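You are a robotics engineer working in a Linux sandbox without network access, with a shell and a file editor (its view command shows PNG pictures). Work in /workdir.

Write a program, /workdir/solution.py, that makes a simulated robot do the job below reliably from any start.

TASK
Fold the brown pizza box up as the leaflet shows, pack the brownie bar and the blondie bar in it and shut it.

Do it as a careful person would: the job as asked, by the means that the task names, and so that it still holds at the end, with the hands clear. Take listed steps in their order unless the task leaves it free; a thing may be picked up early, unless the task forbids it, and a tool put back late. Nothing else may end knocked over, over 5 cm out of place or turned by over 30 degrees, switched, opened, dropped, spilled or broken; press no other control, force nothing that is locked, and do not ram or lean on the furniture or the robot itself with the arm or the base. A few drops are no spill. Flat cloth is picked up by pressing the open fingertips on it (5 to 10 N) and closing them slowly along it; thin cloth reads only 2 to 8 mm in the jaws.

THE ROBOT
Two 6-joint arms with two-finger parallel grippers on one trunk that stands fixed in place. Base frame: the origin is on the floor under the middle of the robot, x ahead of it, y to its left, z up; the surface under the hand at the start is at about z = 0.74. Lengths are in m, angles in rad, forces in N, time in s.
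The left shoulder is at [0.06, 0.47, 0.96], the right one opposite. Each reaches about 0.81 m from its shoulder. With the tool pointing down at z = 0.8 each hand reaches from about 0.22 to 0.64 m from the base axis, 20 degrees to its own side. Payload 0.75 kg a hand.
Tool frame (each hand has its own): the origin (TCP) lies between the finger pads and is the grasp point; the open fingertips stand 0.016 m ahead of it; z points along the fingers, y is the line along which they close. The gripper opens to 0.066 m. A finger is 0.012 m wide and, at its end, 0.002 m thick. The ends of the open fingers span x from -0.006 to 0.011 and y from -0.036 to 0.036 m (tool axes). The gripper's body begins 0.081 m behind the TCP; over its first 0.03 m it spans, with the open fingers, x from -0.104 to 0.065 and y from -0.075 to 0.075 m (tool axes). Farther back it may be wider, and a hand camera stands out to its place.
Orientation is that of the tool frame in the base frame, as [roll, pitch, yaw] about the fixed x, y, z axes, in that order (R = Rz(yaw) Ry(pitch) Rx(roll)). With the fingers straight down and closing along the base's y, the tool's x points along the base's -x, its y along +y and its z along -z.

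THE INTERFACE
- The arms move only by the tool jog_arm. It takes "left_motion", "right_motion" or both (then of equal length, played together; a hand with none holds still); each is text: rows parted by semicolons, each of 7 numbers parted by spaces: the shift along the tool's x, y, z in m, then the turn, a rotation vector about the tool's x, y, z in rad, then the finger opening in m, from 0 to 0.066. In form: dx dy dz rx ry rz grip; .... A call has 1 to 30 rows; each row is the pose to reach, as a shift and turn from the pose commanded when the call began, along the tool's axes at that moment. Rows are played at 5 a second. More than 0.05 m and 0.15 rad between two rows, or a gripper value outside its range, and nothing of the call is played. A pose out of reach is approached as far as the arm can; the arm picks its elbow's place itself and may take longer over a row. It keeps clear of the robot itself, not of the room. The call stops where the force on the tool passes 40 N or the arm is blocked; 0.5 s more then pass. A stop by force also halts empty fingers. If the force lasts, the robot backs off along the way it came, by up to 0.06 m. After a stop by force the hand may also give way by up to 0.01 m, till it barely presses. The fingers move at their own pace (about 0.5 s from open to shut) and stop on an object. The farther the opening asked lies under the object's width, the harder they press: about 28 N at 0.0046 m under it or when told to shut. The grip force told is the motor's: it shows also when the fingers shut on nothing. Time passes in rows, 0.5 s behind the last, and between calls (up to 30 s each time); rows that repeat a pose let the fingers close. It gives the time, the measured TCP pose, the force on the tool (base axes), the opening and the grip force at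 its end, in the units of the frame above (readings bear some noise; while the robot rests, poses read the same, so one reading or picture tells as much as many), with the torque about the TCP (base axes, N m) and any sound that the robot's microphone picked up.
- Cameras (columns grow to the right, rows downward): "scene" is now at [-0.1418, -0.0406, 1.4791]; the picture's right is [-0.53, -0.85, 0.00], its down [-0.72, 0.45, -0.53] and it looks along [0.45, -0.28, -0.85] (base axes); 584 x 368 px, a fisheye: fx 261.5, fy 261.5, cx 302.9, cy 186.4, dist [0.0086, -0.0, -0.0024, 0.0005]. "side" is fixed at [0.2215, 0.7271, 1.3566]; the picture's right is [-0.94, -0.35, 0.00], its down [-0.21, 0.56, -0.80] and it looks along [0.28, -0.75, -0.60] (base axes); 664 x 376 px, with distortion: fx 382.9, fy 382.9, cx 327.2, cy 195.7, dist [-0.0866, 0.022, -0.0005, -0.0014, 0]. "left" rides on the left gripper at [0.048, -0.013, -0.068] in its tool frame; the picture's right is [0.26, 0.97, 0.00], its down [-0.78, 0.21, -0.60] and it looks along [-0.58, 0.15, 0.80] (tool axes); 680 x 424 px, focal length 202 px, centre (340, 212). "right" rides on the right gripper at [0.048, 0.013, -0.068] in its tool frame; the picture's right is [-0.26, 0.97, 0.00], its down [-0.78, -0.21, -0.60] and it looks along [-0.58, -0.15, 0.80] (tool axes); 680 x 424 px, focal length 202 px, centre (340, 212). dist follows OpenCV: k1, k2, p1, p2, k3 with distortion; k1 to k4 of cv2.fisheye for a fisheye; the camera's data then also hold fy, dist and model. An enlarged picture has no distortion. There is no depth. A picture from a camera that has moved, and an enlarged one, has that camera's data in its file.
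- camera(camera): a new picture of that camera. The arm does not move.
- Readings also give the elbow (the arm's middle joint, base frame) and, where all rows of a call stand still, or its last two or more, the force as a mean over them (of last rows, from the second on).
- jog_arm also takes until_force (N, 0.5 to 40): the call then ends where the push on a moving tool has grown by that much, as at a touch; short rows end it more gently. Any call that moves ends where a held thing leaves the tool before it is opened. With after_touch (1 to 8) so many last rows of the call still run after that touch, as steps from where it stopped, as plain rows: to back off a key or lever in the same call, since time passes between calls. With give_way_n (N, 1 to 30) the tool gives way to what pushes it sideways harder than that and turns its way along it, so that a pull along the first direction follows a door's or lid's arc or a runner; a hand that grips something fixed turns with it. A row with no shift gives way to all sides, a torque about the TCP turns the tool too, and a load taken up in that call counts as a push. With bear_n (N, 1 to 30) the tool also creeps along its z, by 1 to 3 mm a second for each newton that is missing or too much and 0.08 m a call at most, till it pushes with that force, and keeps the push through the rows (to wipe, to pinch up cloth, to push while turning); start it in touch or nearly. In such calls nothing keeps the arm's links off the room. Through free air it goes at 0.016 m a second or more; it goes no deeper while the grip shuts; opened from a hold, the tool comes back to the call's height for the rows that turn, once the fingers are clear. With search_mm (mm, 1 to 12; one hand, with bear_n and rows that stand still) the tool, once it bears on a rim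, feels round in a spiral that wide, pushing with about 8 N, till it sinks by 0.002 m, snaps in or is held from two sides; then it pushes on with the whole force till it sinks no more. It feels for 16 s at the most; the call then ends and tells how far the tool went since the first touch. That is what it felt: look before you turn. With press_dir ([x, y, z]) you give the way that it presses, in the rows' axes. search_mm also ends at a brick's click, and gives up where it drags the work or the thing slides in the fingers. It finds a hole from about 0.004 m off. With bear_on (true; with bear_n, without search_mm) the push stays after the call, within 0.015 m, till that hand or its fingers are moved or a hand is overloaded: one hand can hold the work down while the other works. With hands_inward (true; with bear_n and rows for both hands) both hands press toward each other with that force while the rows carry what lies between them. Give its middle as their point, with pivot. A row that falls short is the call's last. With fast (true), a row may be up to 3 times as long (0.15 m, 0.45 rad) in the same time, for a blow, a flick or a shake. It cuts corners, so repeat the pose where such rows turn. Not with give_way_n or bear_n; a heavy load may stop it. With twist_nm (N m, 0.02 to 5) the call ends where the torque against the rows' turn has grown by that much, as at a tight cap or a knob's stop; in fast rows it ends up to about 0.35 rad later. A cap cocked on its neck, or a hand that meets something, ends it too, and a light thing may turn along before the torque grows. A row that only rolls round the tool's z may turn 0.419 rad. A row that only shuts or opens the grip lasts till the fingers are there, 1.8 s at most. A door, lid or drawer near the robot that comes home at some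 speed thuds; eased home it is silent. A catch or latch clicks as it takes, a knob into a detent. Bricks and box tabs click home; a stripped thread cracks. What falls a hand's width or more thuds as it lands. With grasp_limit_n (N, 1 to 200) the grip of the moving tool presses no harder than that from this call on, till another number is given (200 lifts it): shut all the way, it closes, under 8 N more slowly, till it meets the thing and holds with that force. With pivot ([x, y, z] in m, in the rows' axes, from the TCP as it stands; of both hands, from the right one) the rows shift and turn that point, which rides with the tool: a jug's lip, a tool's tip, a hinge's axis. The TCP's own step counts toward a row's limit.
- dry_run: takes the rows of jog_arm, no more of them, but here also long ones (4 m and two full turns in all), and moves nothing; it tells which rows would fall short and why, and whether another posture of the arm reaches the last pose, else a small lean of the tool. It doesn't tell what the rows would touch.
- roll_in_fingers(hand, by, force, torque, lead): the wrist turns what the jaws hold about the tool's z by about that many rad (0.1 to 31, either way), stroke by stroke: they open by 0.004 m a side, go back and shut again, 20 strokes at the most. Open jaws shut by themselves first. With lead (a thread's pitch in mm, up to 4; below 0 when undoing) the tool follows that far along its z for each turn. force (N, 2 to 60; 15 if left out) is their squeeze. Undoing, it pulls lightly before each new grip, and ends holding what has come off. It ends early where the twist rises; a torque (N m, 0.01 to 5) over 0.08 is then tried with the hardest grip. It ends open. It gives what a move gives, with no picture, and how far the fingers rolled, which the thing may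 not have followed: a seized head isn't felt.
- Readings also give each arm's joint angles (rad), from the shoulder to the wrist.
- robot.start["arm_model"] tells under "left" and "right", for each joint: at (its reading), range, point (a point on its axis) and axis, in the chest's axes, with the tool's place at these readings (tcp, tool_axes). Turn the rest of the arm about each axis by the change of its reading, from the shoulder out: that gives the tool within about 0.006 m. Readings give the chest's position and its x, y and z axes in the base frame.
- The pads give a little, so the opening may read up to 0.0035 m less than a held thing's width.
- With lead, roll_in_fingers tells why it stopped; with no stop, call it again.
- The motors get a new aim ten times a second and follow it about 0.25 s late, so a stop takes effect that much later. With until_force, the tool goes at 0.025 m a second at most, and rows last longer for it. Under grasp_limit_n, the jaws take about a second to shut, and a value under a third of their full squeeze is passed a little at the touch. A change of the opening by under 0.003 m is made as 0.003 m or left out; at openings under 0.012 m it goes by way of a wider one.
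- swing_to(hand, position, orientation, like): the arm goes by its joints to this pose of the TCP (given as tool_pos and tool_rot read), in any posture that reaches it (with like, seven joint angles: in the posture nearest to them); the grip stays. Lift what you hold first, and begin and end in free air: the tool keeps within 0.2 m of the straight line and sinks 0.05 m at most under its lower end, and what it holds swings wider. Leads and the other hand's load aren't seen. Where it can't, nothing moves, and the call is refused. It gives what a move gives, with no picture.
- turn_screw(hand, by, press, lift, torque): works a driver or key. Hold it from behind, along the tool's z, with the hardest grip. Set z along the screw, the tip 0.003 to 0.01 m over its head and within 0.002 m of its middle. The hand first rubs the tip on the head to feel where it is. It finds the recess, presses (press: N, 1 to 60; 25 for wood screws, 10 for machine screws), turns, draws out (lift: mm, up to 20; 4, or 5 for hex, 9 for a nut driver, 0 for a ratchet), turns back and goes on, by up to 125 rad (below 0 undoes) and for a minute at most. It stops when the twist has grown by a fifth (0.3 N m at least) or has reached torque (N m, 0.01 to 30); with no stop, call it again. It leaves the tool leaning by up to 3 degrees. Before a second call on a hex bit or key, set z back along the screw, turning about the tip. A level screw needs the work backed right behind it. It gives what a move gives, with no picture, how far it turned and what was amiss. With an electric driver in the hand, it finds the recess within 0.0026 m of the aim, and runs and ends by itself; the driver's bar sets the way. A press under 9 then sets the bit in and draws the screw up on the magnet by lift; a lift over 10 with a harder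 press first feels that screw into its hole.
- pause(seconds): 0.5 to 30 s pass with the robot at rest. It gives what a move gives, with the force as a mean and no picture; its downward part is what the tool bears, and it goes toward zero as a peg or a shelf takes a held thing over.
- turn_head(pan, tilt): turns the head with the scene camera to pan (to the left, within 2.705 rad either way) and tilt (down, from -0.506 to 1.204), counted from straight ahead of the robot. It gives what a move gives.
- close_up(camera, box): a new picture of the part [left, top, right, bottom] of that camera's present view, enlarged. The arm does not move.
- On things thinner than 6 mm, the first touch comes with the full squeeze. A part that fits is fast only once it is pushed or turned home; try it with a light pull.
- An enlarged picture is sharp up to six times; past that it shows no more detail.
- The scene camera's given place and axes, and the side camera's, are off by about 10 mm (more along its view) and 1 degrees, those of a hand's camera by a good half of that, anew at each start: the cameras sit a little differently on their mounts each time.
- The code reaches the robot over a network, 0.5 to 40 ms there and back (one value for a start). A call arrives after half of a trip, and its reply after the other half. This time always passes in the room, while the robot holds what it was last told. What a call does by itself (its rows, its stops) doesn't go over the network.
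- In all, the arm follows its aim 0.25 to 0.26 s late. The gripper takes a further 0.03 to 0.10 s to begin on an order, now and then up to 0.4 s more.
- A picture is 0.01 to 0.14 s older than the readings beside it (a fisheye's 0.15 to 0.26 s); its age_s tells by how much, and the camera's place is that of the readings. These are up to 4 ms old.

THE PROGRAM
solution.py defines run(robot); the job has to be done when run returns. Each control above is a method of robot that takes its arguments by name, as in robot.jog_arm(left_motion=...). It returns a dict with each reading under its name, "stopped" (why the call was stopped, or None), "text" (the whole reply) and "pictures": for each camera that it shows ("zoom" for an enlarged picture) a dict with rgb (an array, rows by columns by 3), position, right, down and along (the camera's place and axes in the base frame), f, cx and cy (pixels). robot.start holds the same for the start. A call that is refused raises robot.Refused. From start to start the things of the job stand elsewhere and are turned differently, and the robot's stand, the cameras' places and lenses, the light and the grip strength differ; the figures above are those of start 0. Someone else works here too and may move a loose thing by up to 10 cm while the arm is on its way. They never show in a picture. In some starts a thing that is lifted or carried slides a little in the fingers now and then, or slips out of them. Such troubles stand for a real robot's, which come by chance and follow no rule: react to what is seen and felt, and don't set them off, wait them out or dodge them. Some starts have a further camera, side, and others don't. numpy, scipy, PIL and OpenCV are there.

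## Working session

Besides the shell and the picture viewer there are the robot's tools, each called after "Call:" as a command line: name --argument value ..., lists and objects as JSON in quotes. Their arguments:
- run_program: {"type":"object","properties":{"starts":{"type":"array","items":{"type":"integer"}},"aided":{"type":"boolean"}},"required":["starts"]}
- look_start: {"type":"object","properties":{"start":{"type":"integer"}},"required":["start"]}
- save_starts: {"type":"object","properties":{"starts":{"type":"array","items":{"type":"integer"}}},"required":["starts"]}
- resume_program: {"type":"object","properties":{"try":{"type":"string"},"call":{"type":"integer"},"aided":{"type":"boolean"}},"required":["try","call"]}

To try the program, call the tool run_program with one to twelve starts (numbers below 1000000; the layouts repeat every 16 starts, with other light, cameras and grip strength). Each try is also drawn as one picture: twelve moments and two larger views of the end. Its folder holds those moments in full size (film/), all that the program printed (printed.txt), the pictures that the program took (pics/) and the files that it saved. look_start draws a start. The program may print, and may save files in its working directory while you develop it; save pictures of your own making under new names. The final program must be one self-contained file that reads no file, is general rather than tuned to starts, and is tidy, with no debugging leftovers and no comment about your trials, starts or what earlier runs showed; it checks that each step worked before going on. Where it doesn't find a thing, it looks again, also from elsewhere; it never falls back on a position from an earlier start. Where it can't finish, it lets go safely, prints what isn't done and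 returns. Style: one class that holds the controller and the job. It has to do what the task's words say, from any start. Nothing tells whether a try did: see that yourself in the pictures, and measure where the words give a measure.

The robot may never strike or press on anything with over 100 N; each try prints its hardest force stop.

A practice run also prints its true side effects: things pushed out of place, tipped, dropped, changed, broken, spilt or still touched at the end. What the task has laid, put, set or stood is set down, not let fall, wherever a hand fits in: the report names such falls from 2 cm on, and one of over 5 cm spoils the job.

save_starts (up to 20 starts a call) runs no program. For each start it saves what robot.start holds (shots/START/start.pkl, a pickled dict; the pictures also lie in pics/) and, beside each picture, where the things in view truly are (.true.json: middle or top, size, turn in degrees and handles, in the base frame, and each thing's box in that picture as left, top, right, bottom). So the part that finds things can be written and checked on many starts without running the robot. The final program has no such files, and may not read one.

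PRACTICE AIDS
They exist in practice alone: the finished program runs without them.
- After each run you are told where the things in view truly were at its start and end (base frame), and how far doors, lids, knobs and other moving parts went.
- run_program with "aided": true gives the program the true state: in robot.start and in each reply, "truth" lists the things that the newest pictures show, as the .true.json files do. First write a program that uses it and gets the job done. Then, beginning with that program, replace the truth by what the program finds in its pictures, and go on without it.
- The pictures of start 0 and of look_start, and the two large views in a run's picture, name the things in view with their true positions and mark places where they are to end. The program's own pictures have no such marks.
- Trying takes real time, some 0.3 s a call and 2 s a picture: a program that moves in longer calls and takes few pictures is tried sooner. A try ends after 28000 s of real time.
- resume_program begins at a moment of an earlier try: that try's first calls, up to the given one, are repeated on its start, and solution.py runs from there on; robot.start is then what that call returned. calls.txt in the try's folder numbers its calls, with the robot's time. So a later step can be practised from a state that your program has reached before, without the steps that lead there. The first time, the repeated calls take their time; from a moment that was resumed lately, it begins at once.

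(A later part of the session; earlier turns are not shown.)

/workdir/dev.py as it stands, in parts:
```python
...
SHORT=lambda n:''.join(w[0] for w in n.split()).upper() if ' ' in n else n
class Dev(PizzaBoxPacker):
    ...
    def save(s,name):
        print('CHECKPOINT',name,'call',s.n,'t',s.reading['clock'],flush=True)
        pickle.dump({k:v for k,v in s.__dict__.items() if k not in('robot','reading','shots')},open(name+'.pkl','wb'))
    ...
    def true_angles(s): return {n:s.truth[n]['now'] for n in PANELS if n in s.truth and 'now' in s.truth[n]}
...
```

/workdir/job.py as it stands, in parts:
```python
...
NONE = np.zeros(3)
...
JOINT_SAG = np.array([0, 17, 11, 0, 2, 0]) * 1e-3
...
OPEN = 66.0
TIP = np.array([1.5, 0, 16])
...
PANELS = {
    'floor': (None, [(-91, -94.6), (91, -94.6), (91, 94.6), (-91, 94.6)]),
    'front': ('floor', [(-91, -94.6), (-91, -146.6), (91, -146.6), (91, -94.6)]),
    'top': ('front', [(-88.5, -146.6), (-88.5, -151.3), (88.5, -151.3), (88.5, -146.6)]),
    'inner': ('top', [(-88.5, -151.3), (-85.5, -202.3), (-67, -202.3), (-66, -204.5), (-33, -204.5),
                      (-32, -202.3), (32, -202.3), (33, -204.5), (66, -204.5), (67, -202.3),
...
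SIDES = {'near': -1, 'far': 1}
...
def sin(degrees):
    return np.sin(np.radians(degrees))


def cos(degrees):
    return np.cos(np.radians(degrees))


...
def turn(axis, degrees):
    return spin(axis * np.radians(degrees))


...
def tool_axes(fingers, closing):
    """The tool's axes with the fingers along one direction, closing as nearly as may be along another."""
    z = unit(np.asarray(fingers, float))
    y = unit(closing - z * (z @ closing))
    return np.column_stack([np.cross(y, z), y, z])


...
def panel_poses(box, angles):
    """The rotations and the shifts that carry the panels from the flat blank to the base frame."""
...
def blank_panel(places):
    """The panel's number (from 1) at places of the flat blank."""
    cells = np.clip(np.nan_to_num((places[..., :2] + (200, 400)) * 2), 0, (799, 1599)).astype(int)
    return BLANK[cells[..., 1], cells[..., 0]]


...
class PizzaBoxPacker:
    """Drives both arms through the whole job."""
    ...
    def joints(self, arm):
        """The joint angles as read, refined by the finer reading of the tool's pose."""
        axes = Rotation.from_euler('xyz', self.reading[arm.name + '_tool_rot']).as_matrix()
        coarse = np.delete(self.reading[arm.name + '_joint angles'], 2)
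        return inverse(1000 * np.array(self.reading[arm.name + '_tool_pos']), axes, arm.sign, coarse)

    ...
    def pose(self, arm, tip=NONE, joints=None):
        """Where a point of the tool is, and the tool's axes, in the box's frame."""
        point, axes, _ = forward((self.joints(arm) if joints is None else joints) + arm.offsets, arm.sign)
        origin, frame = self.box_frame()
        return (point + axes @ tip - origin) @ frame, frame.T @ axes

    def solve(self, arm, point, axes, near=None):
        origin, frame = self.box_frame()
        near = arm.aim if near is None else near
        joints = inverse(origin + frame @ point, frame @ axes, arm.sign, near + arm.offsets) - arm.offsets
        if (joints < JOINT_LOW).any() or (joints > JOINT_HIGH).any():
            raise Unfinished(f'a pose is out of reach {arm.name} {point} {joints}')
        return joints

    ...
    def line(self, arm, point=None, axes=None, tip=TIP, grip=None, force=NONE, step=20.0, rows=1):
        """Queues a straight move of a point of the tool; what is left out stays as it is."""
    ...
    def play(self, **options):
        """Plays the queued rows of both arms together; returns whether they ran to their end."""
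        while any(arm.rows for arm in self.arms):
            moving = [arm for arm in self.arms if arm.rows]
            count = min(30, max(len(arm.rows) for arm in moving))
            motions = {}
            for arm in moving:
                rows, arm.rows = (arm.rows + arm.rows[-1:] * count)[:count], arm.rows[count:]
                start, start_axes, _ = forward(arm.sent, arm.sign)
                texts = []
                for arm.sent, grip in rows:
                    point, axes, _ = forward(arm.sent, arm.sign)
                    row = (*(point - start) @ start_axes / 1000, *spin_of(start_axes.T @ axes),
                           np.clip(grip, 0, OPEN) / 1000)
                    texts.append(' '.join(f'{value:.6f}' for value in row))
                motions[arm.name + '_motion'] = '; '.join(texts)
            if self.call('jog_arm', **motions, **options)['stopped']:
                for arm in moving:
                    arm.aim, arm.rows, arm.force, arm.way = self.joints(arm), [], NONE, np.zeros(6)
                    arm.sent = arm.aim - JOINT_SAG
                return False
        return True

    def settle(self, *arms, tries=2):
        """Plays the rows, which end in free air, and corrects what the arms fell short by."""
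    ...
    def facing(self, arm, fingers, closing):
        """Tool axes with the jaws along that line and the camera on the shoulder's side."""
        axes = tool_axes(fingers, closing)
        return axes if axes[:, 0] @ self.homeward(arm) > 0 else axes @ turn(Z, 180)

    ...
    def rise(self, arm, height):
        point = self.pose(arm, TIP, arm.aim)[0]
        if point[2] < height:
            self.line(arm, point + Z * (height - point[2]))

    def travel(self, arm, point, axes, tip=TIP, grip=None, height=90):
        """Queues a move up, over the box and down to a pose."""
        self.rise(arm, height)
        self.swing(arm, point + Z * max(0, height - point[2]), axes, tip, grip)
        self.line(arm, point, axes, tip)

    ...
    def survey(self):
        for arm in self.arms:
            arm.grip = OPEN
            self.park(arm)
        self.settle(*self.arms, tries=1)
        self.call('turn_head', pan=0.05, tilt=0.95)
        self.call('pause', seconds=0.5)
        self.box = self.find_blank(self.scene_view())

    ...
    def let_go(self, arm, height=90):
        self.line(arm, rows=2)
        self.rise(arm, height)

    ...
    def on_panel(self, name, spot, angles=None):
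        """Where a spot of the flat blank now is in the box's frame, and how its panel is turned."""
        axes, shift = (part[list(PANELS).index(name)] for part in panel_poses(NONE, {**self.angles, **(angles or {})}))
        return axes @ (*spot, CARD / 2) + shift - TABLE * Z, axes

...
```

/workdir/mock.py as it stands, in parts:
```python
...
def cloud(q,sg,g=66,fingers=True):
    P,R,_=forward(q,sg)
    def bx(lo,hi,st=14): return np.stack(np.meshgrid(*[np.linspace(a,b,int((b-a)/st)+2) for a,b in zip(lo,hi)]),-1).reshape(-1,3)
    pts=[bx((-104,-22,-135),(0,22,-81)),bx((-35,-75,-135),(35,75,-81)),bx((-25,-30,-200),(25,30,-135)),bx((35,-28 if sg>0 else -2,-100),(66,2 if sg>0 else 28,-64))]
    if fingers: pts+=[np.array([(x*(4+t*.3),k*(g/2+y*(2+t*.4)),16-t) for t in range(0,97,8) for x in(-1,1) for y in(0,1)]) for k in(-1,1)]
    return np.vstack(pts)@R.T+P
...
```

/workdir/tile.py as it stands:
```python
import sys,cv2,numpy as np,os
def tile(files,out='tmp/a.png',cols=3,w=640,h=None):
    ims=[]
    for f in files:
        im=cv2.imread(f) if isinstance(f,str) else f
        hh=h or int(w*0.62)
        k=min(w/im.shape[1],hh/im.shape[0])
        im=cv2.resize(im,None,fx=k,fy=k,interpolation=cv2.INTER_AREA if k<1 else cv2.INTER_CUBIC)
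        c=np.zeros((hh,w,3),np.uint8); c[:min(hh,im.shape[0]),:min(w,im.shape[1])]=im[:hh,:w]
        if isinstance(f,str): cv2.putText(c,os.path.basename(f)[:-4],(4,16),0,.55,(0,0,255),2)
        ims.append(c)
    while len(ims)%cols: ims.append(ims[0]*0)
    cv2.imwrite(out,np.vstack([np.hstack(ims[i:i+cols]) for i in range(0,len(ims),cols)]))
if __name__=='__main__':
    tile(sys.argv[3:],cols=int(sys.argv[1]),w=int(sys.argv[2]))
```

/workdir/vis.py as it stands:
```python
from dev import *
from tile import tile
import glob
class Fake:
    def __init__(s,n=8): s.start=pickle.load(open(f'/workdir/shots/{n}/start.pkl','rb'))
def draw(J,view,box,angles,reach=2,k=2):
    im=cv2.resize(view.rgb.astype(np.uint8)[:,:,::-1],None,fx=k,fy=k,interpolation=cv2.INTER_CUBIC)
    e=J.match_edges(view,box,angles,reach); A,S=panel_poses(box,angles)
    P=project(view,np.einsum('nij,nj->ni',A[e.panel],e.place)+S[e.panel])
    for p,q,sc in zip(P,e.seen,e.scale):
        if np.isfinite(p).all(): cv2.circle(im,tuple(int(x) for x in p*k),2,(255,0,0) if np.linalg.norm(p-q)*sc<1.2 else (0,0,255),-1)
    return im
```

Call:
resume_program --try "028_start4" --call 110 --aided true

```text
start 4: the program crashed; ended at 303 s after 15 calls; force stops 0; side effects: bake box front is still touched; bake box inner is still touched; picture: runs/029_start4/film.png
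truly, at the start (base frame, m): brown pizza box middle [0.343, -0.025, 0.741], turned -17.0 degrees; brownie bar middle [0.293, -0.313, 0.75], turned 20.0 degrees; brown pizza box inside top [0.343, -0.024, 0.742], turned -17.0 degrees; blondie bar middle [0.483, -0.318, 0.75], turned -19.0 degrees; brown pizza box left side middle [0.231, 0.009, 0.741], turned to 0.0 degrees (shut 90.0, open 0.0); brown pizza box front wall middle [0.308, -0.14, 0.741], turned to -0.0 degrees (shut 90.0, open 0.0); brown pizza box left front ear middle [0.196, -0.107, 0.741], turned to -0.0 degrees (shut 90.0, open 0.0); brown pizza box wall top middle [0.3, -0.168, 0.741], turned to -0.0 degrees (shut 90.0, open 0.0); brown pizza box back wall middle [0.378, 0.091, 0.741], turned to -0.0 degrees (shut 90.0, open 0.0); brown pizza box left back ear middle [0.266, 0.124, 0.741], turned to 0.0 degrees (shut 90.0, open 0.0); brown pizza box inner wall middle [0.291, -0.194, 0.741], turned to -0.0 degrees (shut 90.0, open 0.0); brown pizza box right side middle [0.455, -0.059, 0.741], turned to 0.0 degrees (shut 90.0, open 0.0); brown pizza box right front ear middle [0.419, -0.175, 0.741], turned to -0.0 degrees (shut 90.0, open 0.0); brown pizza box right back ear middle [0.489, 0.056, 0.741], turned to 0.0 degrees (shut 90.0, open 0.0); brown pizza box lid middle [0.412, 0.203, 0.741], turned to 0.0 degrees (shut 90.0, open 0.0); brown pizza box left lid wing middle [0.309, 0.238, 0.741], turned to 0.0 degrees (shut 90.0, open 0.0)
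truly, at the end (base frame, m): brown pizza box middle [0.381, -0.001, 0.741], turned -1.0 degrees; brownie bar middle [0.293, -0.313, 0.75], turned 20.0 degrees; brown pizza box inside top [0.381, 0.0, 0.742], turned -1.0 degrees; blondie bar middle [0.483, -0.318, 0.75], turned -19.0 degrees; brown pizza box inner wall middle [0.379, -0.091, 0.77], turned to 124.4 degrees (shut 90.0, open 0.0); brown pizza box front wall middle [0.379, -0.095, 0.767], turned to 90.5 degrees (shut 90.0, open 0.0); brown pizza box wall top middle [0.379, -0.093, 0.794], turned to 55.1 degrees (shut 90.0, open 0.0); brown pizza box right side middle [0.473, -0.003, 0.767], turned to 88.2 degrees (shut 90.0, open 0.0); brown pizza box left front ear middle [0.317, -0.092, 0.768], turned to 90.0 degrees (shut 90.0, open 0.0); brown pizza box left side middle [0.289, 0.001, 0.767], turned to 88.2 degrees (shut 90.0, open 0.0); brown pizza box right back ear middle [0.48, 0.117, 0.767], turned to -8.6 degrees (shut 90.0, open 0.0); brown pizza box back wall middle [0.384, 0.12, 0.741], turned to -0.2 degrees (shut 90.0, open 0.0); brown pizza box left back ear middle [0.288, 0.121, 0.767], turned to -8.4 degrees (shut 90.0, open 0.0); leaflet middle [0.737, -0.011, 0.873], turned -83.0 degrees; brown pizza box lid middle [0.386, 0.237, 0.741], turned to 0.0 degrees (shut 90.0, open 0.0); brown pizza box right lid wing middle [0.494, 0.238, 0.741], turned to 0.2 degrees (shut 90.0, open 0.0)
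truly, parts that move: brown pizza box left side turns from 90 (shut) to 0 (open) degrees: 0 at the start, 0 to 88.2 on the way, 88.2 at the end; brown pizza box front wall turns from 90 (shut) to 0 (open) degrees: -0 at the start, -0 to 91.7 on the way, 90.5 at the end; brown pizza box left front ear turns from 90 (shut) to 0 (open) degrees: -0 at the start, -0 to 99.3 on the way, 90 at the end; brown pizza box wall top turns from 90 (shut) to 0 (open) degrees: -0 at the start, -0.5 to 55.1 on the way, 55.1 at the end; brown pizza box back wall turns from 90 (shut) to 0 (open) degrees: -0 at the start, -0.2 to 0.5 on the way, -0.2 at the end; brown pizza box left back ear turns from 90 (shut) to 0 (open) degrees: 0 at the start, -8.5 to 0 on the way, -8.4 at the end; brown pizza box inner wall turns from 90 (shut) to 0 (open) degrees: -0 at the start, -0.5 to 126 on the way, 124.4 at the end; brown pizza box right side turns from 90 (shut) to 0 (open) degrees: 0 at the start, 0 to 88.2 on the way, 88.2 at the end
roll 0 [ 52.4 -99.8  90.9] g 0.0 front=69.7 top=4.3 inner=39.3 FS=78.3 FFE=84.5
roll 30 [ 53.4 -90.   86.6] g 28.2 front=79.9 top=6.3 inner=46.6 FS=78.3 FFE=87.1
roll 60 [ 53.4 -78.8  70.8] g 47.1 front=87.9 top=10.1 inner=58.0 FS=78.4 FFE=92.2
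roll 90 [ 53.6 -75.2  58.3] g 53.6 front=91.7 top=10.1 inner=74.4 FS=80.9 FFE=98.8
roll 120 [ 53.7 -79.8  38. ] g 48.0 front=89.3 top=10.9 inner=109.1 FS=84.6 FFE=89.5
STOPPED stopped in row 6 (right hand): the held thing left the tool; the commanded pose is now the measured one
roll 150 [ 53.3 -80.7  27.8] g 32.2 front=89.7 top=21.7 inner=116.6 FS=85.8 FFE=89.6
pinch [ 55.2 -92.   23.7] g 5.0 front=90.5 top=53.5 inner=126.0 FS=87.9 FFE=90.0
pinch2 [ 55.4 -92.1  23.7] g 5.0 front=90.5 top=53.8 inner=125.6 FS=88.0 FFE=90.0
CHECKPOINT pinched call 119 t 288.8
down 10 [ 55.4 -92.3  23.7] g 5.3 front=90.5 top=54.1 inner=125.4 FS=88.1 FFE=90.0
down 20 [ 55.9 -92.5  23.9] g 5.3 front=90.5 top=54.5 inner=125.0 FS=88.1 FFE=90.0
down 30 [ 56.1 -92.6  23.7] g 5.3 front=90.5 top=55.1 inner=124.4 FS=88.2 FFE=90.0
down 5 [ 56.1 -92.7  23.6] g 5.3 front=90.5 top=55.1 inner=124.4 FS=88.2 FFE=90.0
Traceback (most recent call last):
  File "solution.py", line 39, in run
    self.settle(L,tries=2); show('above',L)
    ~~~~~~~~~~~^^^^^^^^^^^
  File "/workdir/job.py", line 323, in settle
    self.play()
    ~~~~~~~~~^^
  File "/workdir/job.py", line 309, in play
    if self.call('jog_arm', **motions, **options)['stopped']:
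       ~~~~~~~~~^^^^^^^^^^^^^^^^^^^^^^^^^^^^^^^^^
  File "/workdir/dev.py", line 23, in call
    s.n+=1; r=super().call(control,**a); s.absorb(r)
              ~~~~~~~~~~~~^^^^^^^^^^^^^
  File "/workdir/job.py", line 232, in call
    reply = getattr(self.robot, control)(**arguments)
Refused: row 1 steps farther than a row can; nothing moved
```

```bash
cd /workdir; tail -4 runs/029_start4/calls.txt; ls runs/029_start4/film; python3 tile.py 2 800 $(ls runs/029_start4/film/*.png | tail -4)
```

```text
121 293.2 s jog_arm
122 296.9 s jog_arm
123 297.9 s jog_arm
124 302.8 s jog_arm
00_225s.png
01_238s.png
02_238s.png
03_251s.png
04_251s.png
05_266s.png
06_266s.png
07_281s.png
08_281s.png
09_297s.png
10_297s.png
11_303s.png
```

View /workdir/tmp/a.png

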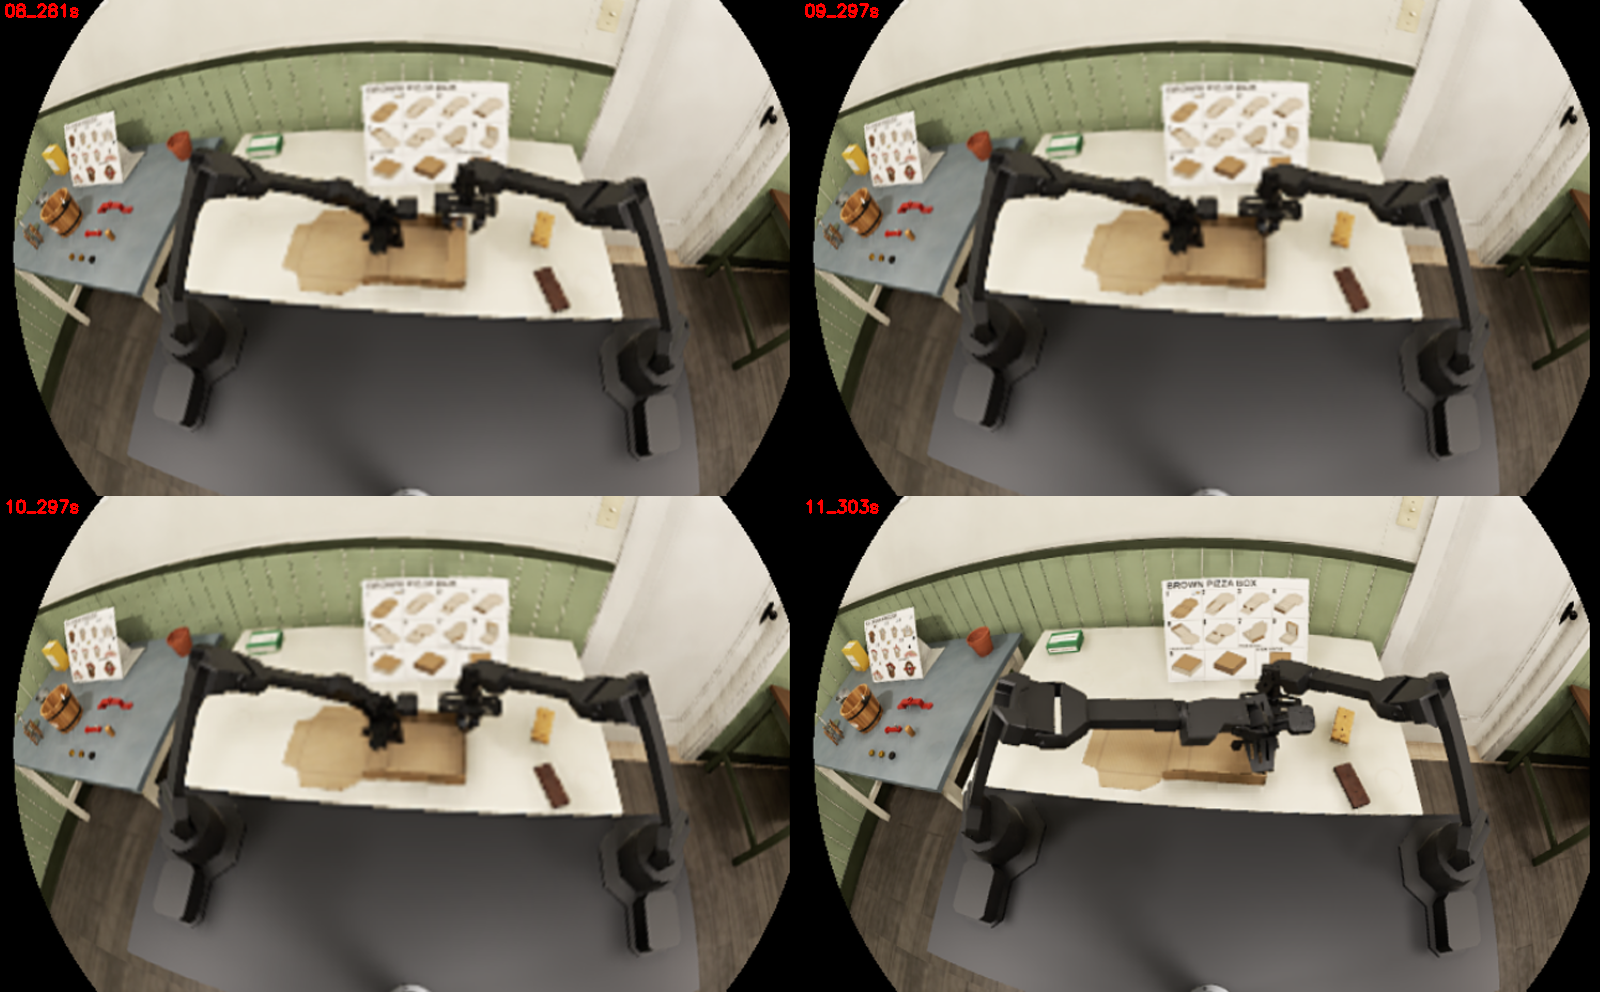

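```bash
cd /workdir; cat > solution.py <<'EOF'
import sys; sys.path.insert(0,'/workdir')
from dev import *
def run(robot):
    J=Dev(robot,'029_start4/pinched'); self=J
    def show(tag,arm):
        A=J.true_angles(); print(tag,J.pose(arm,TIP)[0],'g %.1f'%(1000*J.reading[arm.name+'_grip_width']),' '.join(f'{SHORT(k)}={A[k]:.1f}' for k in ('front','top','inner','far side','far front ear') if k in A),flush=True)
    arm=self.right
    L=self.left
    print('left aim-joints',(L.aim-J.joints(L))*1000,'sent-joints',(L.sent-J.joints(L))*1000,J.reading['left_force'])
    self.let_go(L)
    self.play(); print('left aim-joints',(L.aim-J.joints(L))*1000,J.reading.get('text'))
    L.aim=J.joints(L); L.sent=L.aim-JOINT_SAG
    axes=self.facing(L,-Z-0.4*V+0.35*U,U)
    self.travel(L,np.array([-65,-88,75.]),axes,grip=0)
    self.play(); print('left aim-joints',(L.aim-J.joints(L))*1000,J.reading.get('text','')[:200])
    self.settle(L,tries=2); show('above',L)
    self.line(L,np.array([-65,-88,57.]),step=5)
    self.play(); show('touch',L)
    for f in (6,12,18,24,30,36):
        self.line(L,force=-f*Z); self.line(L,rows=2); self.play(); show(f'press {f}',L)
    self.let_go(L,75); self.play(); show('off',L)
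    self.line(arm, grip=30, rows=3)
    self.rise(arm, 90)
    self.play(); show('rest',arm)
EOF
python3 mock.py 4
```

```text
WARN hands 16 2
WARN plate 13 6
WARN plate 9 7
WARN plate 4 8
WARN plate 1 9
WARN plate 0 10
WARN plate 0 11
time 28 calls 13
```

Call:
resume_program --try "029_start4" --call 119 --aided true

```text
start 4: the program ran to its end; ended at 317 s after 13 calls; force stops 0; side effects: none; picture: runs/030_start4/film.png
truly, at the start (base frame, m): brown pizza box middle [0.343, -0.025, 0.741], turned -17.0 degrees; brownie bar middle [0.293, -0.313, 0.75], turned 20.0 degrees; brown pizza box inside top [0.343, -0.024, 0.742], turned -17.0 degrees; blondie bar middle [0.483, -0.318, 0.75], turned -19.0 degrees; brown pizza box left side middle [0.231, 0.009, 0.741], turned to 0.0 degrees (shut 90.0, open 0.0); brown pizza box front wall middle [0.308, -0.14, 0.741], turned to -0.0 degrees (shut 90.0, open 0.0); brown pizza box left front ear middle [0.196, -0.107, 0.741], turned to -0.0 degrees (shut 90.0, open 0.0); brown pizza box wall top middle [0.3, -0.168, 0.741], turned to -0.0 degrees (shut 90.0, open 0.0); brown pizza box back wall middle [0.378, 0.091, 0.741], turned to -0.0 degrees (shut 90.0, open 0.0); brown pizza box left back ear middle [0.266, 0.124, 0.741], turned to 0.0 degrees (shut 90.0, open 0.0); brown pizza box inner wall middle [0.291, -0.194, 0.741], turned to -0.0 degrees (shut 90.0, open 0.0); brown pizza box right side middle [0.455, -0.059, 0.741], turned to 0.0 degrees (shut 90.0, open 0.0); brown pizza box right front ear middle [0.419, -0.175, 0.741], turned to -0.0 degrees (shut 90.0, open 0.0); brown pizza box right back ear middle [0.489, 0.056, 0.741], turned to 0.0 degrees (shut 90.0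, open 0.0); brown pizza box lid middle [0.412, 0.203, 0.741], turned to 0.0 degrees (shut 90.0, open 0.0); brown pizza box left lid wing middle [0.309, 0.238, 0.741], turned to 0.0 degrees (shut 90.0, open 0.0)
truly, at the end (base frame, m): brown pizza box middle [0.387, -0.017, 0.773], turned 0.0 degrees; brownie bar middle [0.293, -0.313, 0.75], turned 20.0 degrees; brown pizza box inside top [0.387, -0.015, 0.774], turned 0.0 degrees; blondie bar middle [0.483, -0.318, 0.75], turned -19.0 degrees; brown pizza box right front ear middle [0.443, -0.106, 0.818], turned to 89.3 degrees (shut 90.0, open 0.0); brown pizza box left front ear middle [0.319, -0.105, 0.799], turned to 89.3 degrees (shut 90.0, open 0.0); brown pizza box wall top middle [0.377, -0.108, 0.836], turned to 35.3 degrees (shut 90.0, open 0.0); brown pizza box inner wall middle [0.379, -0.087, 0.822], turned to 92.3 degrees (shut 90.0, open 0.0); brown pizza box front wall middle [0.381, -0.11, 0.809], turned to 85.1 degrees (shut 90.0, open 0.0); brown pizza box left side middle [0.292, -0.013, 0.785], turned to 88.4 degrees (shut 90.0, open 0.0); brown pizza box right side middle [0.474, -0.015, 0.813], turned to 88.4 degrees (shut 90.0, open 0.0); brown pizza box left back ear middle [0.291, 0.106, 0.771], turned to -8.4 degrees (shut 90.0, open 0.0); brown pizza box right back ear middle [0.481, 0.104, 0.8], turned to -8.5 degrees (shut 90.0, open 0.0); brown pizza box back wall middle [0.39, 0.104, 0.762], turned to 3.3 degrees (shut 90.0, open 0.0); leaflet middle [0.737, -0.011, 0.873], turned -83.0 degrees; brown pizza box left lid wing middle [0.284, 0.225, 0.744], turned to 0.7 degrees (shut 90.0, open 0.0)
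truly, parts that move: brown pizza box left side turns from 90 (shut) to 0 (open) degrees: 0 at the start, 0 to 88.4 on the way, 88.4 at the end; brown pizza box front wall turns from 90 (shut) to 0 (open) degrees: -0 at the start, -0 to 91.7 on the way, 85.1 at the end; brown pizza box left front ear turns from 90 (shut) to 0 (open) degrees: -0 at the start, -0 to 99.3 on the way, 89.3 at the end; brown pizza box wall top turns from 90 (shut) to 0 (open) degrees: -0 at the start, -0 to 56.6 on the way, 35.3 at the end; brown pizza box back wall turns from 90 (shut) to 0 (open) degrees: -0 at the start, -0.8 to 3.3 on the way, 3.3 at the end; brown pizza box left back ear turns from 90 (shut) to 0 (open) degrees: 0 at the start, -8.4 to 0 on the way, -8.4 at the end; brown pizza box inner wall turns from 90 (shut) to 0 (open) degrees: -0 at the start, -0 to 126 on the way, 92.3 at the end; brown pizza box right side turns from 90 (shut) to 0 (open) degrees: 0 at the start, 0 to 88.4 on the way, 88.4 at the end
left aim-joints [  0.1   6.1  -2.2 -12.7   1.   18.5] sent-joints [ -2.   55.1  23.5 -23.5   0.2  12.5] [-0.4, 0.2, 0.7]
left aim-joints [ -1.2  75.   16.3 -24.7   8.4  13.9] clock: 291.7
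left_tool_pos: [0.405, 0.0558, 0.8859]
left_tool_rot: [2.99, 0.543, 1.454]
left_force: [-0.4, 0.3, -2.3]
left_torque: [-0.07, -0.05, 0.01]
left_grip_width: 0.0
left_grip_force: 15.4
left_joint angles: [0.757, 0.466, 0.0, 1.613, 0.539, 0.667, -1.25]
left_elbow: [0.197, 0.3408, 1.201]
right_tool_pos: [0.4356, -0.0975, 0.7788]
right_tool_rot: [-3.142, -0.007, 3.062]
right_force: [-1.1, 0.7, 0.3]
right_torque: [-0.05, 0.07, 0.03]
right_grip_width: 0.005
right_grip_force: 21.7
right_joint angles: [0.78, 0.841, 0.0, 1.204, 0.005, 1.101, 0.857]
right_elbow: [0.247, -0.2849, 1.116]
left joints allow a turn about the tool's z of: [1.745, -4.189]
chest position: [0.0004, -0.0001, 0.9601]
chest axes: [[1.0, 0.0, 0.0], [0.0, 1.0, 0.0], [0.0, 0.0, 1.0]]
head pan, tilt: [0.051, 0.949]
left aim-joints [ 0.9  4.1  9.5  8.9 -5.9 -4.8] clock: 293.9
left_tool_pos: [0.3083, -0.0887, 0.833]
left_tool_rot: [2.782, 0.363, 1.492]
left_force: [0.0, 2.1, 1.2]
left_torque: [0.1, 0.05, -0.02]
left_grip_width: 0.0
left_grip_force: 16.0
left_jo
above [-64.4 -89.8  77. ] g 0.0 front=90.5 top=54.2 inner=125.3 FS=88.2 FFE=90.0
touch [-65.  -86.5  56.6] g 0.0 front=90.5 top=54.2 inner=125.2 FS=88.2 FFE=90.0
press 6 [-64.9 -85.1  54.4] g 0.0 front=90.5 top=54.3 inner=125.2 FS=88.2 FFE=90.0
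press 12 [-64.7 -85.7  54. ] g 0.0 front=90.5 top=54.9 inner=124.6 FS=88.3 FFE=90.0
press 18 [-64.6 -85.8  54.3] g 0.0 front=90.5 top=55.1 inner=124.4 FS=88.3 FFE=90.0
press 24 [-64.4 -85.7  54.2] g 0.0 front=90.4 top=55.5 inner=124.1 FS=88.3 FFE=90.0
press 30 [-64.4 -85.6  54.2] g 0.0 front=90.4 top=55.7 inner=123.9 FS=88.3 FFE=90.0
press 36 [-64.3 -85.8  54. ] g 0.0 front=90.4 top=56.6 inner=123.0 FS=88.3 FFE=89.9
off [-65.1 -86.   74.9] g 0.0 front=90.4 top=56.3 inner=123.3 FS=88.3 FFE=89.9
rest [ 56.4 -94.2  88.8] g 30.4 front=85.1 top=35.3 inner=92.3 FS=88.4 FFE=89.3
```

```bash
cd /workdir
python3 - <<'EOF'
s=open('/workdir/job.py').read()
s=s.replace("""                for arm in moving:
                    arm.aim, arm.rows, arm.force, arm.way""","""                for arm in self.arms:
                    arm.aim, arm.rows, arm.force, arm.way""")
open('/workdir/job.py','w').write(s)
EOF
cat > solution.py <<'EOF'
import sys; sys.path.insert(0,'/workdir')
from dev import *
def run(robot):
    J=Dev(robot,'029_start4/pinched'); self=J
    def show(tag,arm):
        A=J.true_angles(); print(tag,J.pose(arm,TIP)[0],'g %.1f %.1f'%(1000*J.reading['right_grip_width'],J.reading['right_grip_force']),' '.join(f'{SHORT(k)}={A[k]:.1f}' for k in ('front','top','inner','far side','far front ear') if k in A),flush=True)
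    arm=self.right
    L=self.left
    L.aim=J.joints(L); L.sent=L.aim-JOINT_SAG; L.force=NONE
    self.let_go(L)
    axes=self.facing(L,-Z-0.4*V+0.35*U,U)
    self.travel(L,np.array([-65,-88,75.]),axes,grip=0)
    self.settle(L,tries=2); show('above',L)
    self.line(L,np.array([-65,-88,57.]),step=5)
    self.play(); show('touch',L)
    J.save('touch')
    self.line(arm,rows=4); self.play(grasp_limit_n=3); show('light',L)
    for f in (6,12,18,24,30,36):
        self.line(L,force=-f*Z); self.line(L,rows=2); self.play(); show(f'press {f}',L)
    self.line(arm, grip=9, rows=4); self.play(); show('g9',L)
    self.line(L,force=-10*Z); self.play(); show('10',L)
    self.line(arm, grip=OPEN, rows=3); self.play(); show('open',L)
    self.let_go(L,75); self.play(); show('off',L)
    self.rise(arm, 90)
    self.play(); show('rest',arm)
EOF
python3 mock.py 4
```

```text
WARN box left lid 4 1
WARN hands 15 1
WARN plate 13 5
WARN plate 9 6
WARN plate 4 7
WARN plate 1 8
WARN plate 0 9
WARN plate 0 10
WARN plate 10 12
WARN plate 10 13
WARN plate 13 14
time 31 calls 15
```

Call:
resume_program --try "029_start4" --call 119 --aided true

```text
start 4: the program ran to its end; ended at 321 s after 15 calls; force stops 0; side effects: none; picture: runs/031_start4/film.png
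truly, at the start (base frame, m): brown pizza box middle [0.343, -0.025, 0.741], turned -17.0 degrees; brownie bar middle [0.293, -0.313, 0.75], turned 20.0 degrees; brown pizza box inside top [0.343, -0.024, 0.742], turned -17.0 degrees; blondie bar middle [0.483, -0.318, 0.75], turned -19.0 degrees; brown pizza box left side middle [0.231, 0.009, 0.741], turned to 0.0 degrees (shut 90.0, open 0.0); brown pizza box front wall middle [0.308, -0.14, 0.741], turned to -0.0 degrees (shut 90.0, open 0.0); brown pizza box left front ear middle [0.196, -0.107, 0.741], turned to -0.0 degrees (shut 90.0, open 0.0); brown pizza box wall top middle [0.3, -0.168, 0.741], turned to -0.0 degrees (shut 90.0, open 0.0); brown pizza box back wall middle [0.378, 0.091, 0.741], turned to -0.0 degrees (shut 90.0, open 0.0); brown pizza box left back ear middle [0.266, 0.124, 0.741], turned to 0.0 degrees (shut 90.0, open 0.0); brown pizza box inner wall middle [0.291, -0.194, 0.741], turned to -0.0 degrees (shut 90.0, open 0.0); brown pizza box right side middle [0.455, -0.059, 0.741], turned to 0.0 degrees (shut 90.0, open 0.0); brown pizza box right front ear middle [0.419, -0.175, 0.741], turned to -0.0 degrees (shut 90.0, open 0.0); brown pizza box right back ear middle [0.489, 0.056, 0.741], turned to 0.0 degrees (shut 90.0, open 0.0); brown pizza box lid middle [0.412, 0.203, 0.741], turned to 0.0 degrees (shut 90.0, open 0.0); brown pizza box left lid wing middle [0.309, 0.238, 0.741], turned to 0.0 degrees (shut 90.0, open 0.0)
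truly, at the end (base frame, m): brown pizza box middle [0.382, -0.002, 0.741], turned -1.0 degrees; brownie bar middle [0.293, -0.313, 0.75], turned 20.0 degrees; brown pizza box inside top [0.382, -0.001, 0.742], turned -1.0 degrees; blondie bar middle [0.483, -0.318, 0.75], turned -19.0 degrees; brown pizza box left front ear middle [0.318, -0.093, 0.767], turned to 89.6 degrees (shut 90.0, open 0.0); brown pizza box wall top middle [0.38, -0.095, 0.793], turned to 91.7 degrees (shut 90.0, open 0.0); brown pizza box inner wall middle [0.38, -0.092, 0.767], turned to 87.5 degrees (shut 90.0, open 0.0); brown pizza box front wall middle [0.38, -0.097, 0.767], turned to 89.5 degrees (shut 90.0, open 0.0); brown pizza box left side middle [0.291, 0.0, 0.767], turned to 89.5 degrees (shut 90.0, open 0.0); brown pizza box right side middle [0.473, -0.004, 0.767], turned to 89.5 degrees (shut 90.0, open 0.0); brown pizza box left back ear middle [0.289, 0.12, 0.767], turned to -8.4 degrees (shut 90.0, open 0.0); brown pizza box right back ear middle [0.48, 0.116, 0.767], turned to -8.5 degrees (shut 90.0, open 0.0); brown pizza box back wall middle [0.385, 0.119, 0.741], turned to -0.1 degrees (shut 90.0, open 0.0); leaflet middle [0.737, -0.011, 0.873], turned -83.0 degrees; brown pizza box left lid wing middle [0.279, 0.242, 0.741], turned to 0.1 degrees (shut 90.0, open 0.0); brown pizza box lid middle [0.387, 0.236, 0.741], turned to 0.1 degrees (shut 90.0, open 0.0)
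truly, parts that move: brown pizza box left side turns from 90 (shut) to 0 (open) degrees: 0 at the start, 0 to 89.5 on the way, 89.5 at the end; brown pizza box front wall turns from 90 (shut) to 0 (open) degrees: -0 at the start, -0 to 90.5 on the way, 89.5 at the end; brown pizza box left front ear turns from 90 (shut) to 0 (open) degrees: -0 at the start, -0 to 90 on the way, 89.6 at the end; brown pizza box wall top turns from 90 (shut) to 0 (open) degrees: -0 at the start, -0 to 93 on the way, 91.7 at the end; brown pizza box back wall turns from 90 (shut) to 0 (open) degrees: -0 at the start, -0.6 to 0.1 on the way, -0.1 at the end; brown pizza box left back ear turns from 90 (shut) to 0 (open) degrees: 0 at the start, -8.4 to 0 on the way, -8.4 at the end; brown pizza box inner wall turns from 90 (shut) to 0 (open) degrees: -0 at the start, -0 to 125.6 on the way, 87.5 at the end; brown pizza box right side turns from 90 (shut) to 0 (open) degrees: 0 at the start, 0 to 89.5 on the way, 89.5 at the end
above [-60.5 -87.7  78.6] g 5.0 21.7 front=90.5 top=54.2 inner=125.3 FS=88.1 FFE=90.0
touch [-65.8 -89.   56.6] g 5.0 21.6 front=90.5 top=54.2 inner=125.3 FS=88.2 FFE=90.0
CHECKPOINT touch call 122 t 295.2
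light [-65.9 -89.1  56.3] g 5.9 3.6 front=90.5 top=54.4 inner=124.9 FS=88.2 FFE=90.0
press 6 [-65.9 -89.2  56.4] g 5.9 4.1 front=90.5 top=55.1 inner=124.4 FS=88.3 FFE=90.0
press 12 [-66.  -89.   56.4] g 5.9 3.7 front=90.4 top=55.6 inner=123.9 FS=88.3 FFE=90.0
press 18 [-66.1 -89.4  56. ] g 5.9 4.0 front=90.3 top=58.8 inner=120.9 FS=88.4 FFE=90.0
press 24 [-66.1 -88.7  53.8] g 6.5 2.2 front=89.9 top=88.3 inner=92.2 FS=89.2 FFE=90.0
press 30 [-66.2 -88.3  53.6] g 6.5 2.5 front=90.1 top=90.5 inner=90.0 FS=89.3 FFE=90.0
press 36 [-66.3 -88.   53.4] g 6.5 1.8 front=90.2 top=93.0 inner=87.5 FS=89.5 FFE=90.0
g9 [-66.4 -87.9  53.4] g 10.5 0.1 front=89.5 top=91.7 inner=87.5 FS=89.5 FFE=90.0
10 [-66.2 -87.9  53. ] g 9.9 0.0 front=89.6 top=91.7 inner=87.5 FS=89.5 FFE=90.0
open [-66.2 -87.8  53. ] g 65.7 0.0 front=89.7 top=91.7 inner=87.5 FS=89.5 FFE=90.0
off [-66.9 -88.4  75.6] g 65.7 0.2 front=89.5 top=91.7 inner=87.5 FS=89.5 FFE=90.0
rest [ 56.3 -95.1  90. ] g 65.7 0.0 front=89.5 top=91.7 inner=87.5 FS=89.5 FFE=90.0
```

```bash
cd /workdir
cat runs/027_start4/solution.py; grep -i -n "click\|sound\|heard" -r runs/031_start4/calls.txt runs/031_start4/printed.txt | head
python3 - <<'EOF'
s=open('/workdir/mock.py').read()
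s=s.replace("[(x*(4+t*.3),k*(g/2+y*(2+t*.4)),16-t) for t in range(0,97,8) for x in(-1,1) for y in(0,1)]","[((6.2+.206*t if x>0 else -3.3-.377*t),k*(g/2+y*(2.9+t*.435)),16-t) for t in range(0,97,6) for x in(-1,1) for y in(0,1)]")
open('/workdir/mock.py','w').write(s)
EOF
cat > t5.py <<'EOF'
from vis import *
from mock import cloud
from scipy.spatial import cKDTree
J=PizzaBoxPacker(Fake(4)); J.box=np.array([400,0,0.]); J.angles.update(back=52,lid=3,flap=5)
G=np.stack(np.meshgrid(np.arange(-142,143,2.),np.arange(-204,376,2.),[0.]),-1).reshape(-1,3); k=blank_panel(G).astype(int)-1
names=list(PANELS)
def panel(n):
    A,S=panel_poses(J.box,J.angles); i=names.index(n); return G[k==i]@A[i].T+S[i]
T={n:cKDTree(panel(n)) for n in('lid','flap')}
for which,sg in SIDES.items():
 for d,s,tilt in((28,148,0),(28,148,25),(25,145,35),(28,140,45),(28,130,60)):
  for flip in(0,180):
    out=[]
    for w in(0,45,90,120,135,150):
        p,ax=J.on_panel(which+' wing',(sg*(87.6+d),146.7+s),{which+' wing':w})
        ax=ax@tool_axes(-cos(tilt)*V-sg*sin(tilt)*U,Z)@turn(Z,flip)
        try:
            q=J.solve(J.left,p-ax@TIP,ax,near=np.array([0,0,0,0,1.5,0]) if w==0 else q); C=cloud(q,1,0)
            out.append('%d/%d q5=%.1f q6=%.1f'%(T['lid'].query(C)[0].min(),T['flap'].query(C)[0].min(),q[4],q[5]))
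        except Unfinished: out.append('X')
    print(which,d,s,tilt,flip,' | '.join(out))
EOF
python3 t5.py
```

```text
import sys; sys.path.insert(0,'/workdir')
from dev import *
def run(robot):
    J=Dev(robot,'026_start4/sides')
    J.fold_ear('near','front',135)
    J.fold_ear('far','front',135)
    J.save('ears')
near 28 148 0 0 15/1 q5=-0.7 q6=-0.0 | 16/11 q5=-0.8 q6=0.8 | 17/4 q5=-0.8 q6=1.6 | 6/0 q5=-0.8 q6=2.1 | 1/1 q5=-0.8 q6=2.4 | 1/0 q5=-0.8 q6=2.6
near 28 148 0 180 9/9 q5=0.7 q6=-0.0 | 10/11 q5=0.8 q6=0.8 | 10/1 q5=0.8 q6=1.6 | 2/0 q5=0.8 q6=2.1 | 1/5 q5=0.8 q6=2.4 | 0/1 q5=0.8 q6=2.6
near 28 148 25 0 25/29 q5=0.1 q6=-2.5 | 25/27 q5=0.6 q6=-1.3 | 24/24 q5=1.0 q6=-0.9 | 19/15 q5=1.2 q6=-0.6 | 11/0 q5=1.3 q6=-0.5 | 2/0 q5=1.3 q6=-0.3
near 28 148 25 180 25/31 q5=0.1 q6=0.6 | 25/30 q5=0.6 q6=1.9 | 24/26 q5=1.0 q6=2.3 | 15/5 q5=1.2 q6=2.5 | 8/0 q5=1.3 q6=2.7 | 1/0 q5=1.3 q6=2.8
near 25 145 35 0 22/38 q5=0.2 q6=-0.2 | 22/36 q5=0.7 q6=-0.9 | 22/29 q5=1.2 q6=-0.7 | 17/16 q5=1.4 q6=-0.5 | 13/2 q5=1.5 q6=-0.4 | 2/0 q5=1.5 q6=-0.3
near 25 145 35 180 22/34 q5=-0.2 q6=-0.2 | 22/33 q5=-0.7 q6=-0.9 | X | 17/14 q5=-1.4 q6=-0.5 | 10/0 q5=-1.5 q6=-0.4 | 1/0 q5=-1.5 q6=-0.3
near 28 140 45 0 26/47 q5=0.6 q6=0.1 | 26/46 q5=0.9 q6=-0.6 | 25/41 q5=1.3 q6=-0.6 | 20/23 q5=1.6 q6=-0.5 | 16/2 q5=1.7 q6=-0.4 | 3/0 q5=1.7 q6=-0.2
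near 28 140 45 180 26/44 q5=-0.6 q6=0.0 | 26/43 q5=-0.9 q6=-0.6 | 25/39 q5=-1.3 q6=-0.6 | 20/22 q5=-1.6 q6=-0.5 | 16/1 q5=-1.6 q6=-0.4 | 5/0 q5=-1.7 q6=-0.3
near 28 130 60 0 27/57 q5=1.0 q6=0.3 | 27/57 q5=1.1 q6=-0.4 | 26/54 q5=1.6 q6=-0.5 | 21/43 q5=1.8 q6=-0.4 | 17/13 q5=1.9 q6=-0.3 | 1/0 q5=2.0 q6=-0.2
near 28 130 60 180 27/55 q5=-1.0 q6=0.2 | 27/54 q5=-1.1 q6=-0.4 | 26/51 q5=-1.6 q6=-0.5 | X | X | X
far 28 148 0 0 X | 11/11 q5=-1.1 q6=-0.7 | 10/1 q5=-1.1 q6=-1.5 | 2/0 q5=-1.0 q6=-2.1 | 1/5 q5=-1.0 q6=-2.3 | 0/1 q5=-1.0 q6=-2.6
far 28 148 0 180 17/5 q5=1.1 q6=-0.0 | 17/1 q5=1.1 q6=-0.7 | 17/4 q5=1.1 q6=-1.5 | 6/0 q5=1.0 q6=-2.1 | 1/1 q5=1.0 q6=-2.3 | 1/0 q5=1.0 q6=-2.6
far 28 148 25 0 25/31 q5=1.7 q6=-3.0 | 25/30 q5=1.7 q6=2.7 | 24/26 q5=1.3 q6=2.0 | 15/5 q5=0.9 q6=1.6 | 8/0 q5=0.7 q6=1.4 | 1/0 q5=0.6 q6=1.0
far 28 148 25 180 25/29 q5=1.7 q6=0.1 | 25/24 q5=1.7 q6=-0.5 | 24/18 q5=1.3 q6=-1.1 | 19/12 q5=0.9 q6=-1.5 | 11/0 q5=0.7 q6=-1.8 | 2/0 q5=0.6 q6=-2.1
far 25 145 35 0 22/34 q5=2.0 q6=-2.9 | 22/33 q5=2.0 q6=2.8 | 21/30 q5=1.4 q6=2.1 | 17/14 q5=1.0 q6=1.8 | 10/0 q5=0.7 q6=1.7 | 1/0 q5=0.5 q6=1.5
far 25 145 35 180 X | X | 22/25 q5=1.4 q6=-1.0 | 17/15 q5=1.0 q6=-1.3 | 13/2 q5=0.7 q6=-1.4 | 2/0 q5=0.5 q6=-1.6
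far 28 140 45 0 X | X | 25/39 q5=1.6 q6=2.2 | 20/22 q5=1.0 q6=2.1 | 16/1 q5=0.8 q6=2.0 | 5/0 q5=0.5 q6=2.1
far 28 140 45 180 X | X | 25/38 q5=1.6 q6=-0.9 | 20/22 q5=1.0 q6=-1.1 | 16/2 q5=0.8 q6=-1.1 | 3/0 q5=0.5 q6=-1.1
far 28 130 60 0 X | X | 26/51 q5=1.9 q6=2.2 | 21/39 q5=1.2 q6=2.3 | 16/11 q5=1.0 q6=2.4 | 0/0 q5=0.7 q6=2.6
far 28 130 60 180 X | X | 26/54 q5=1.9 q6=-0.9 | 21/39 q5=1.2 q6=-0.9 | 17/13 q5=1.0 q6=-0.8 | 1/0 q5=0.7 q6=-0.6
```

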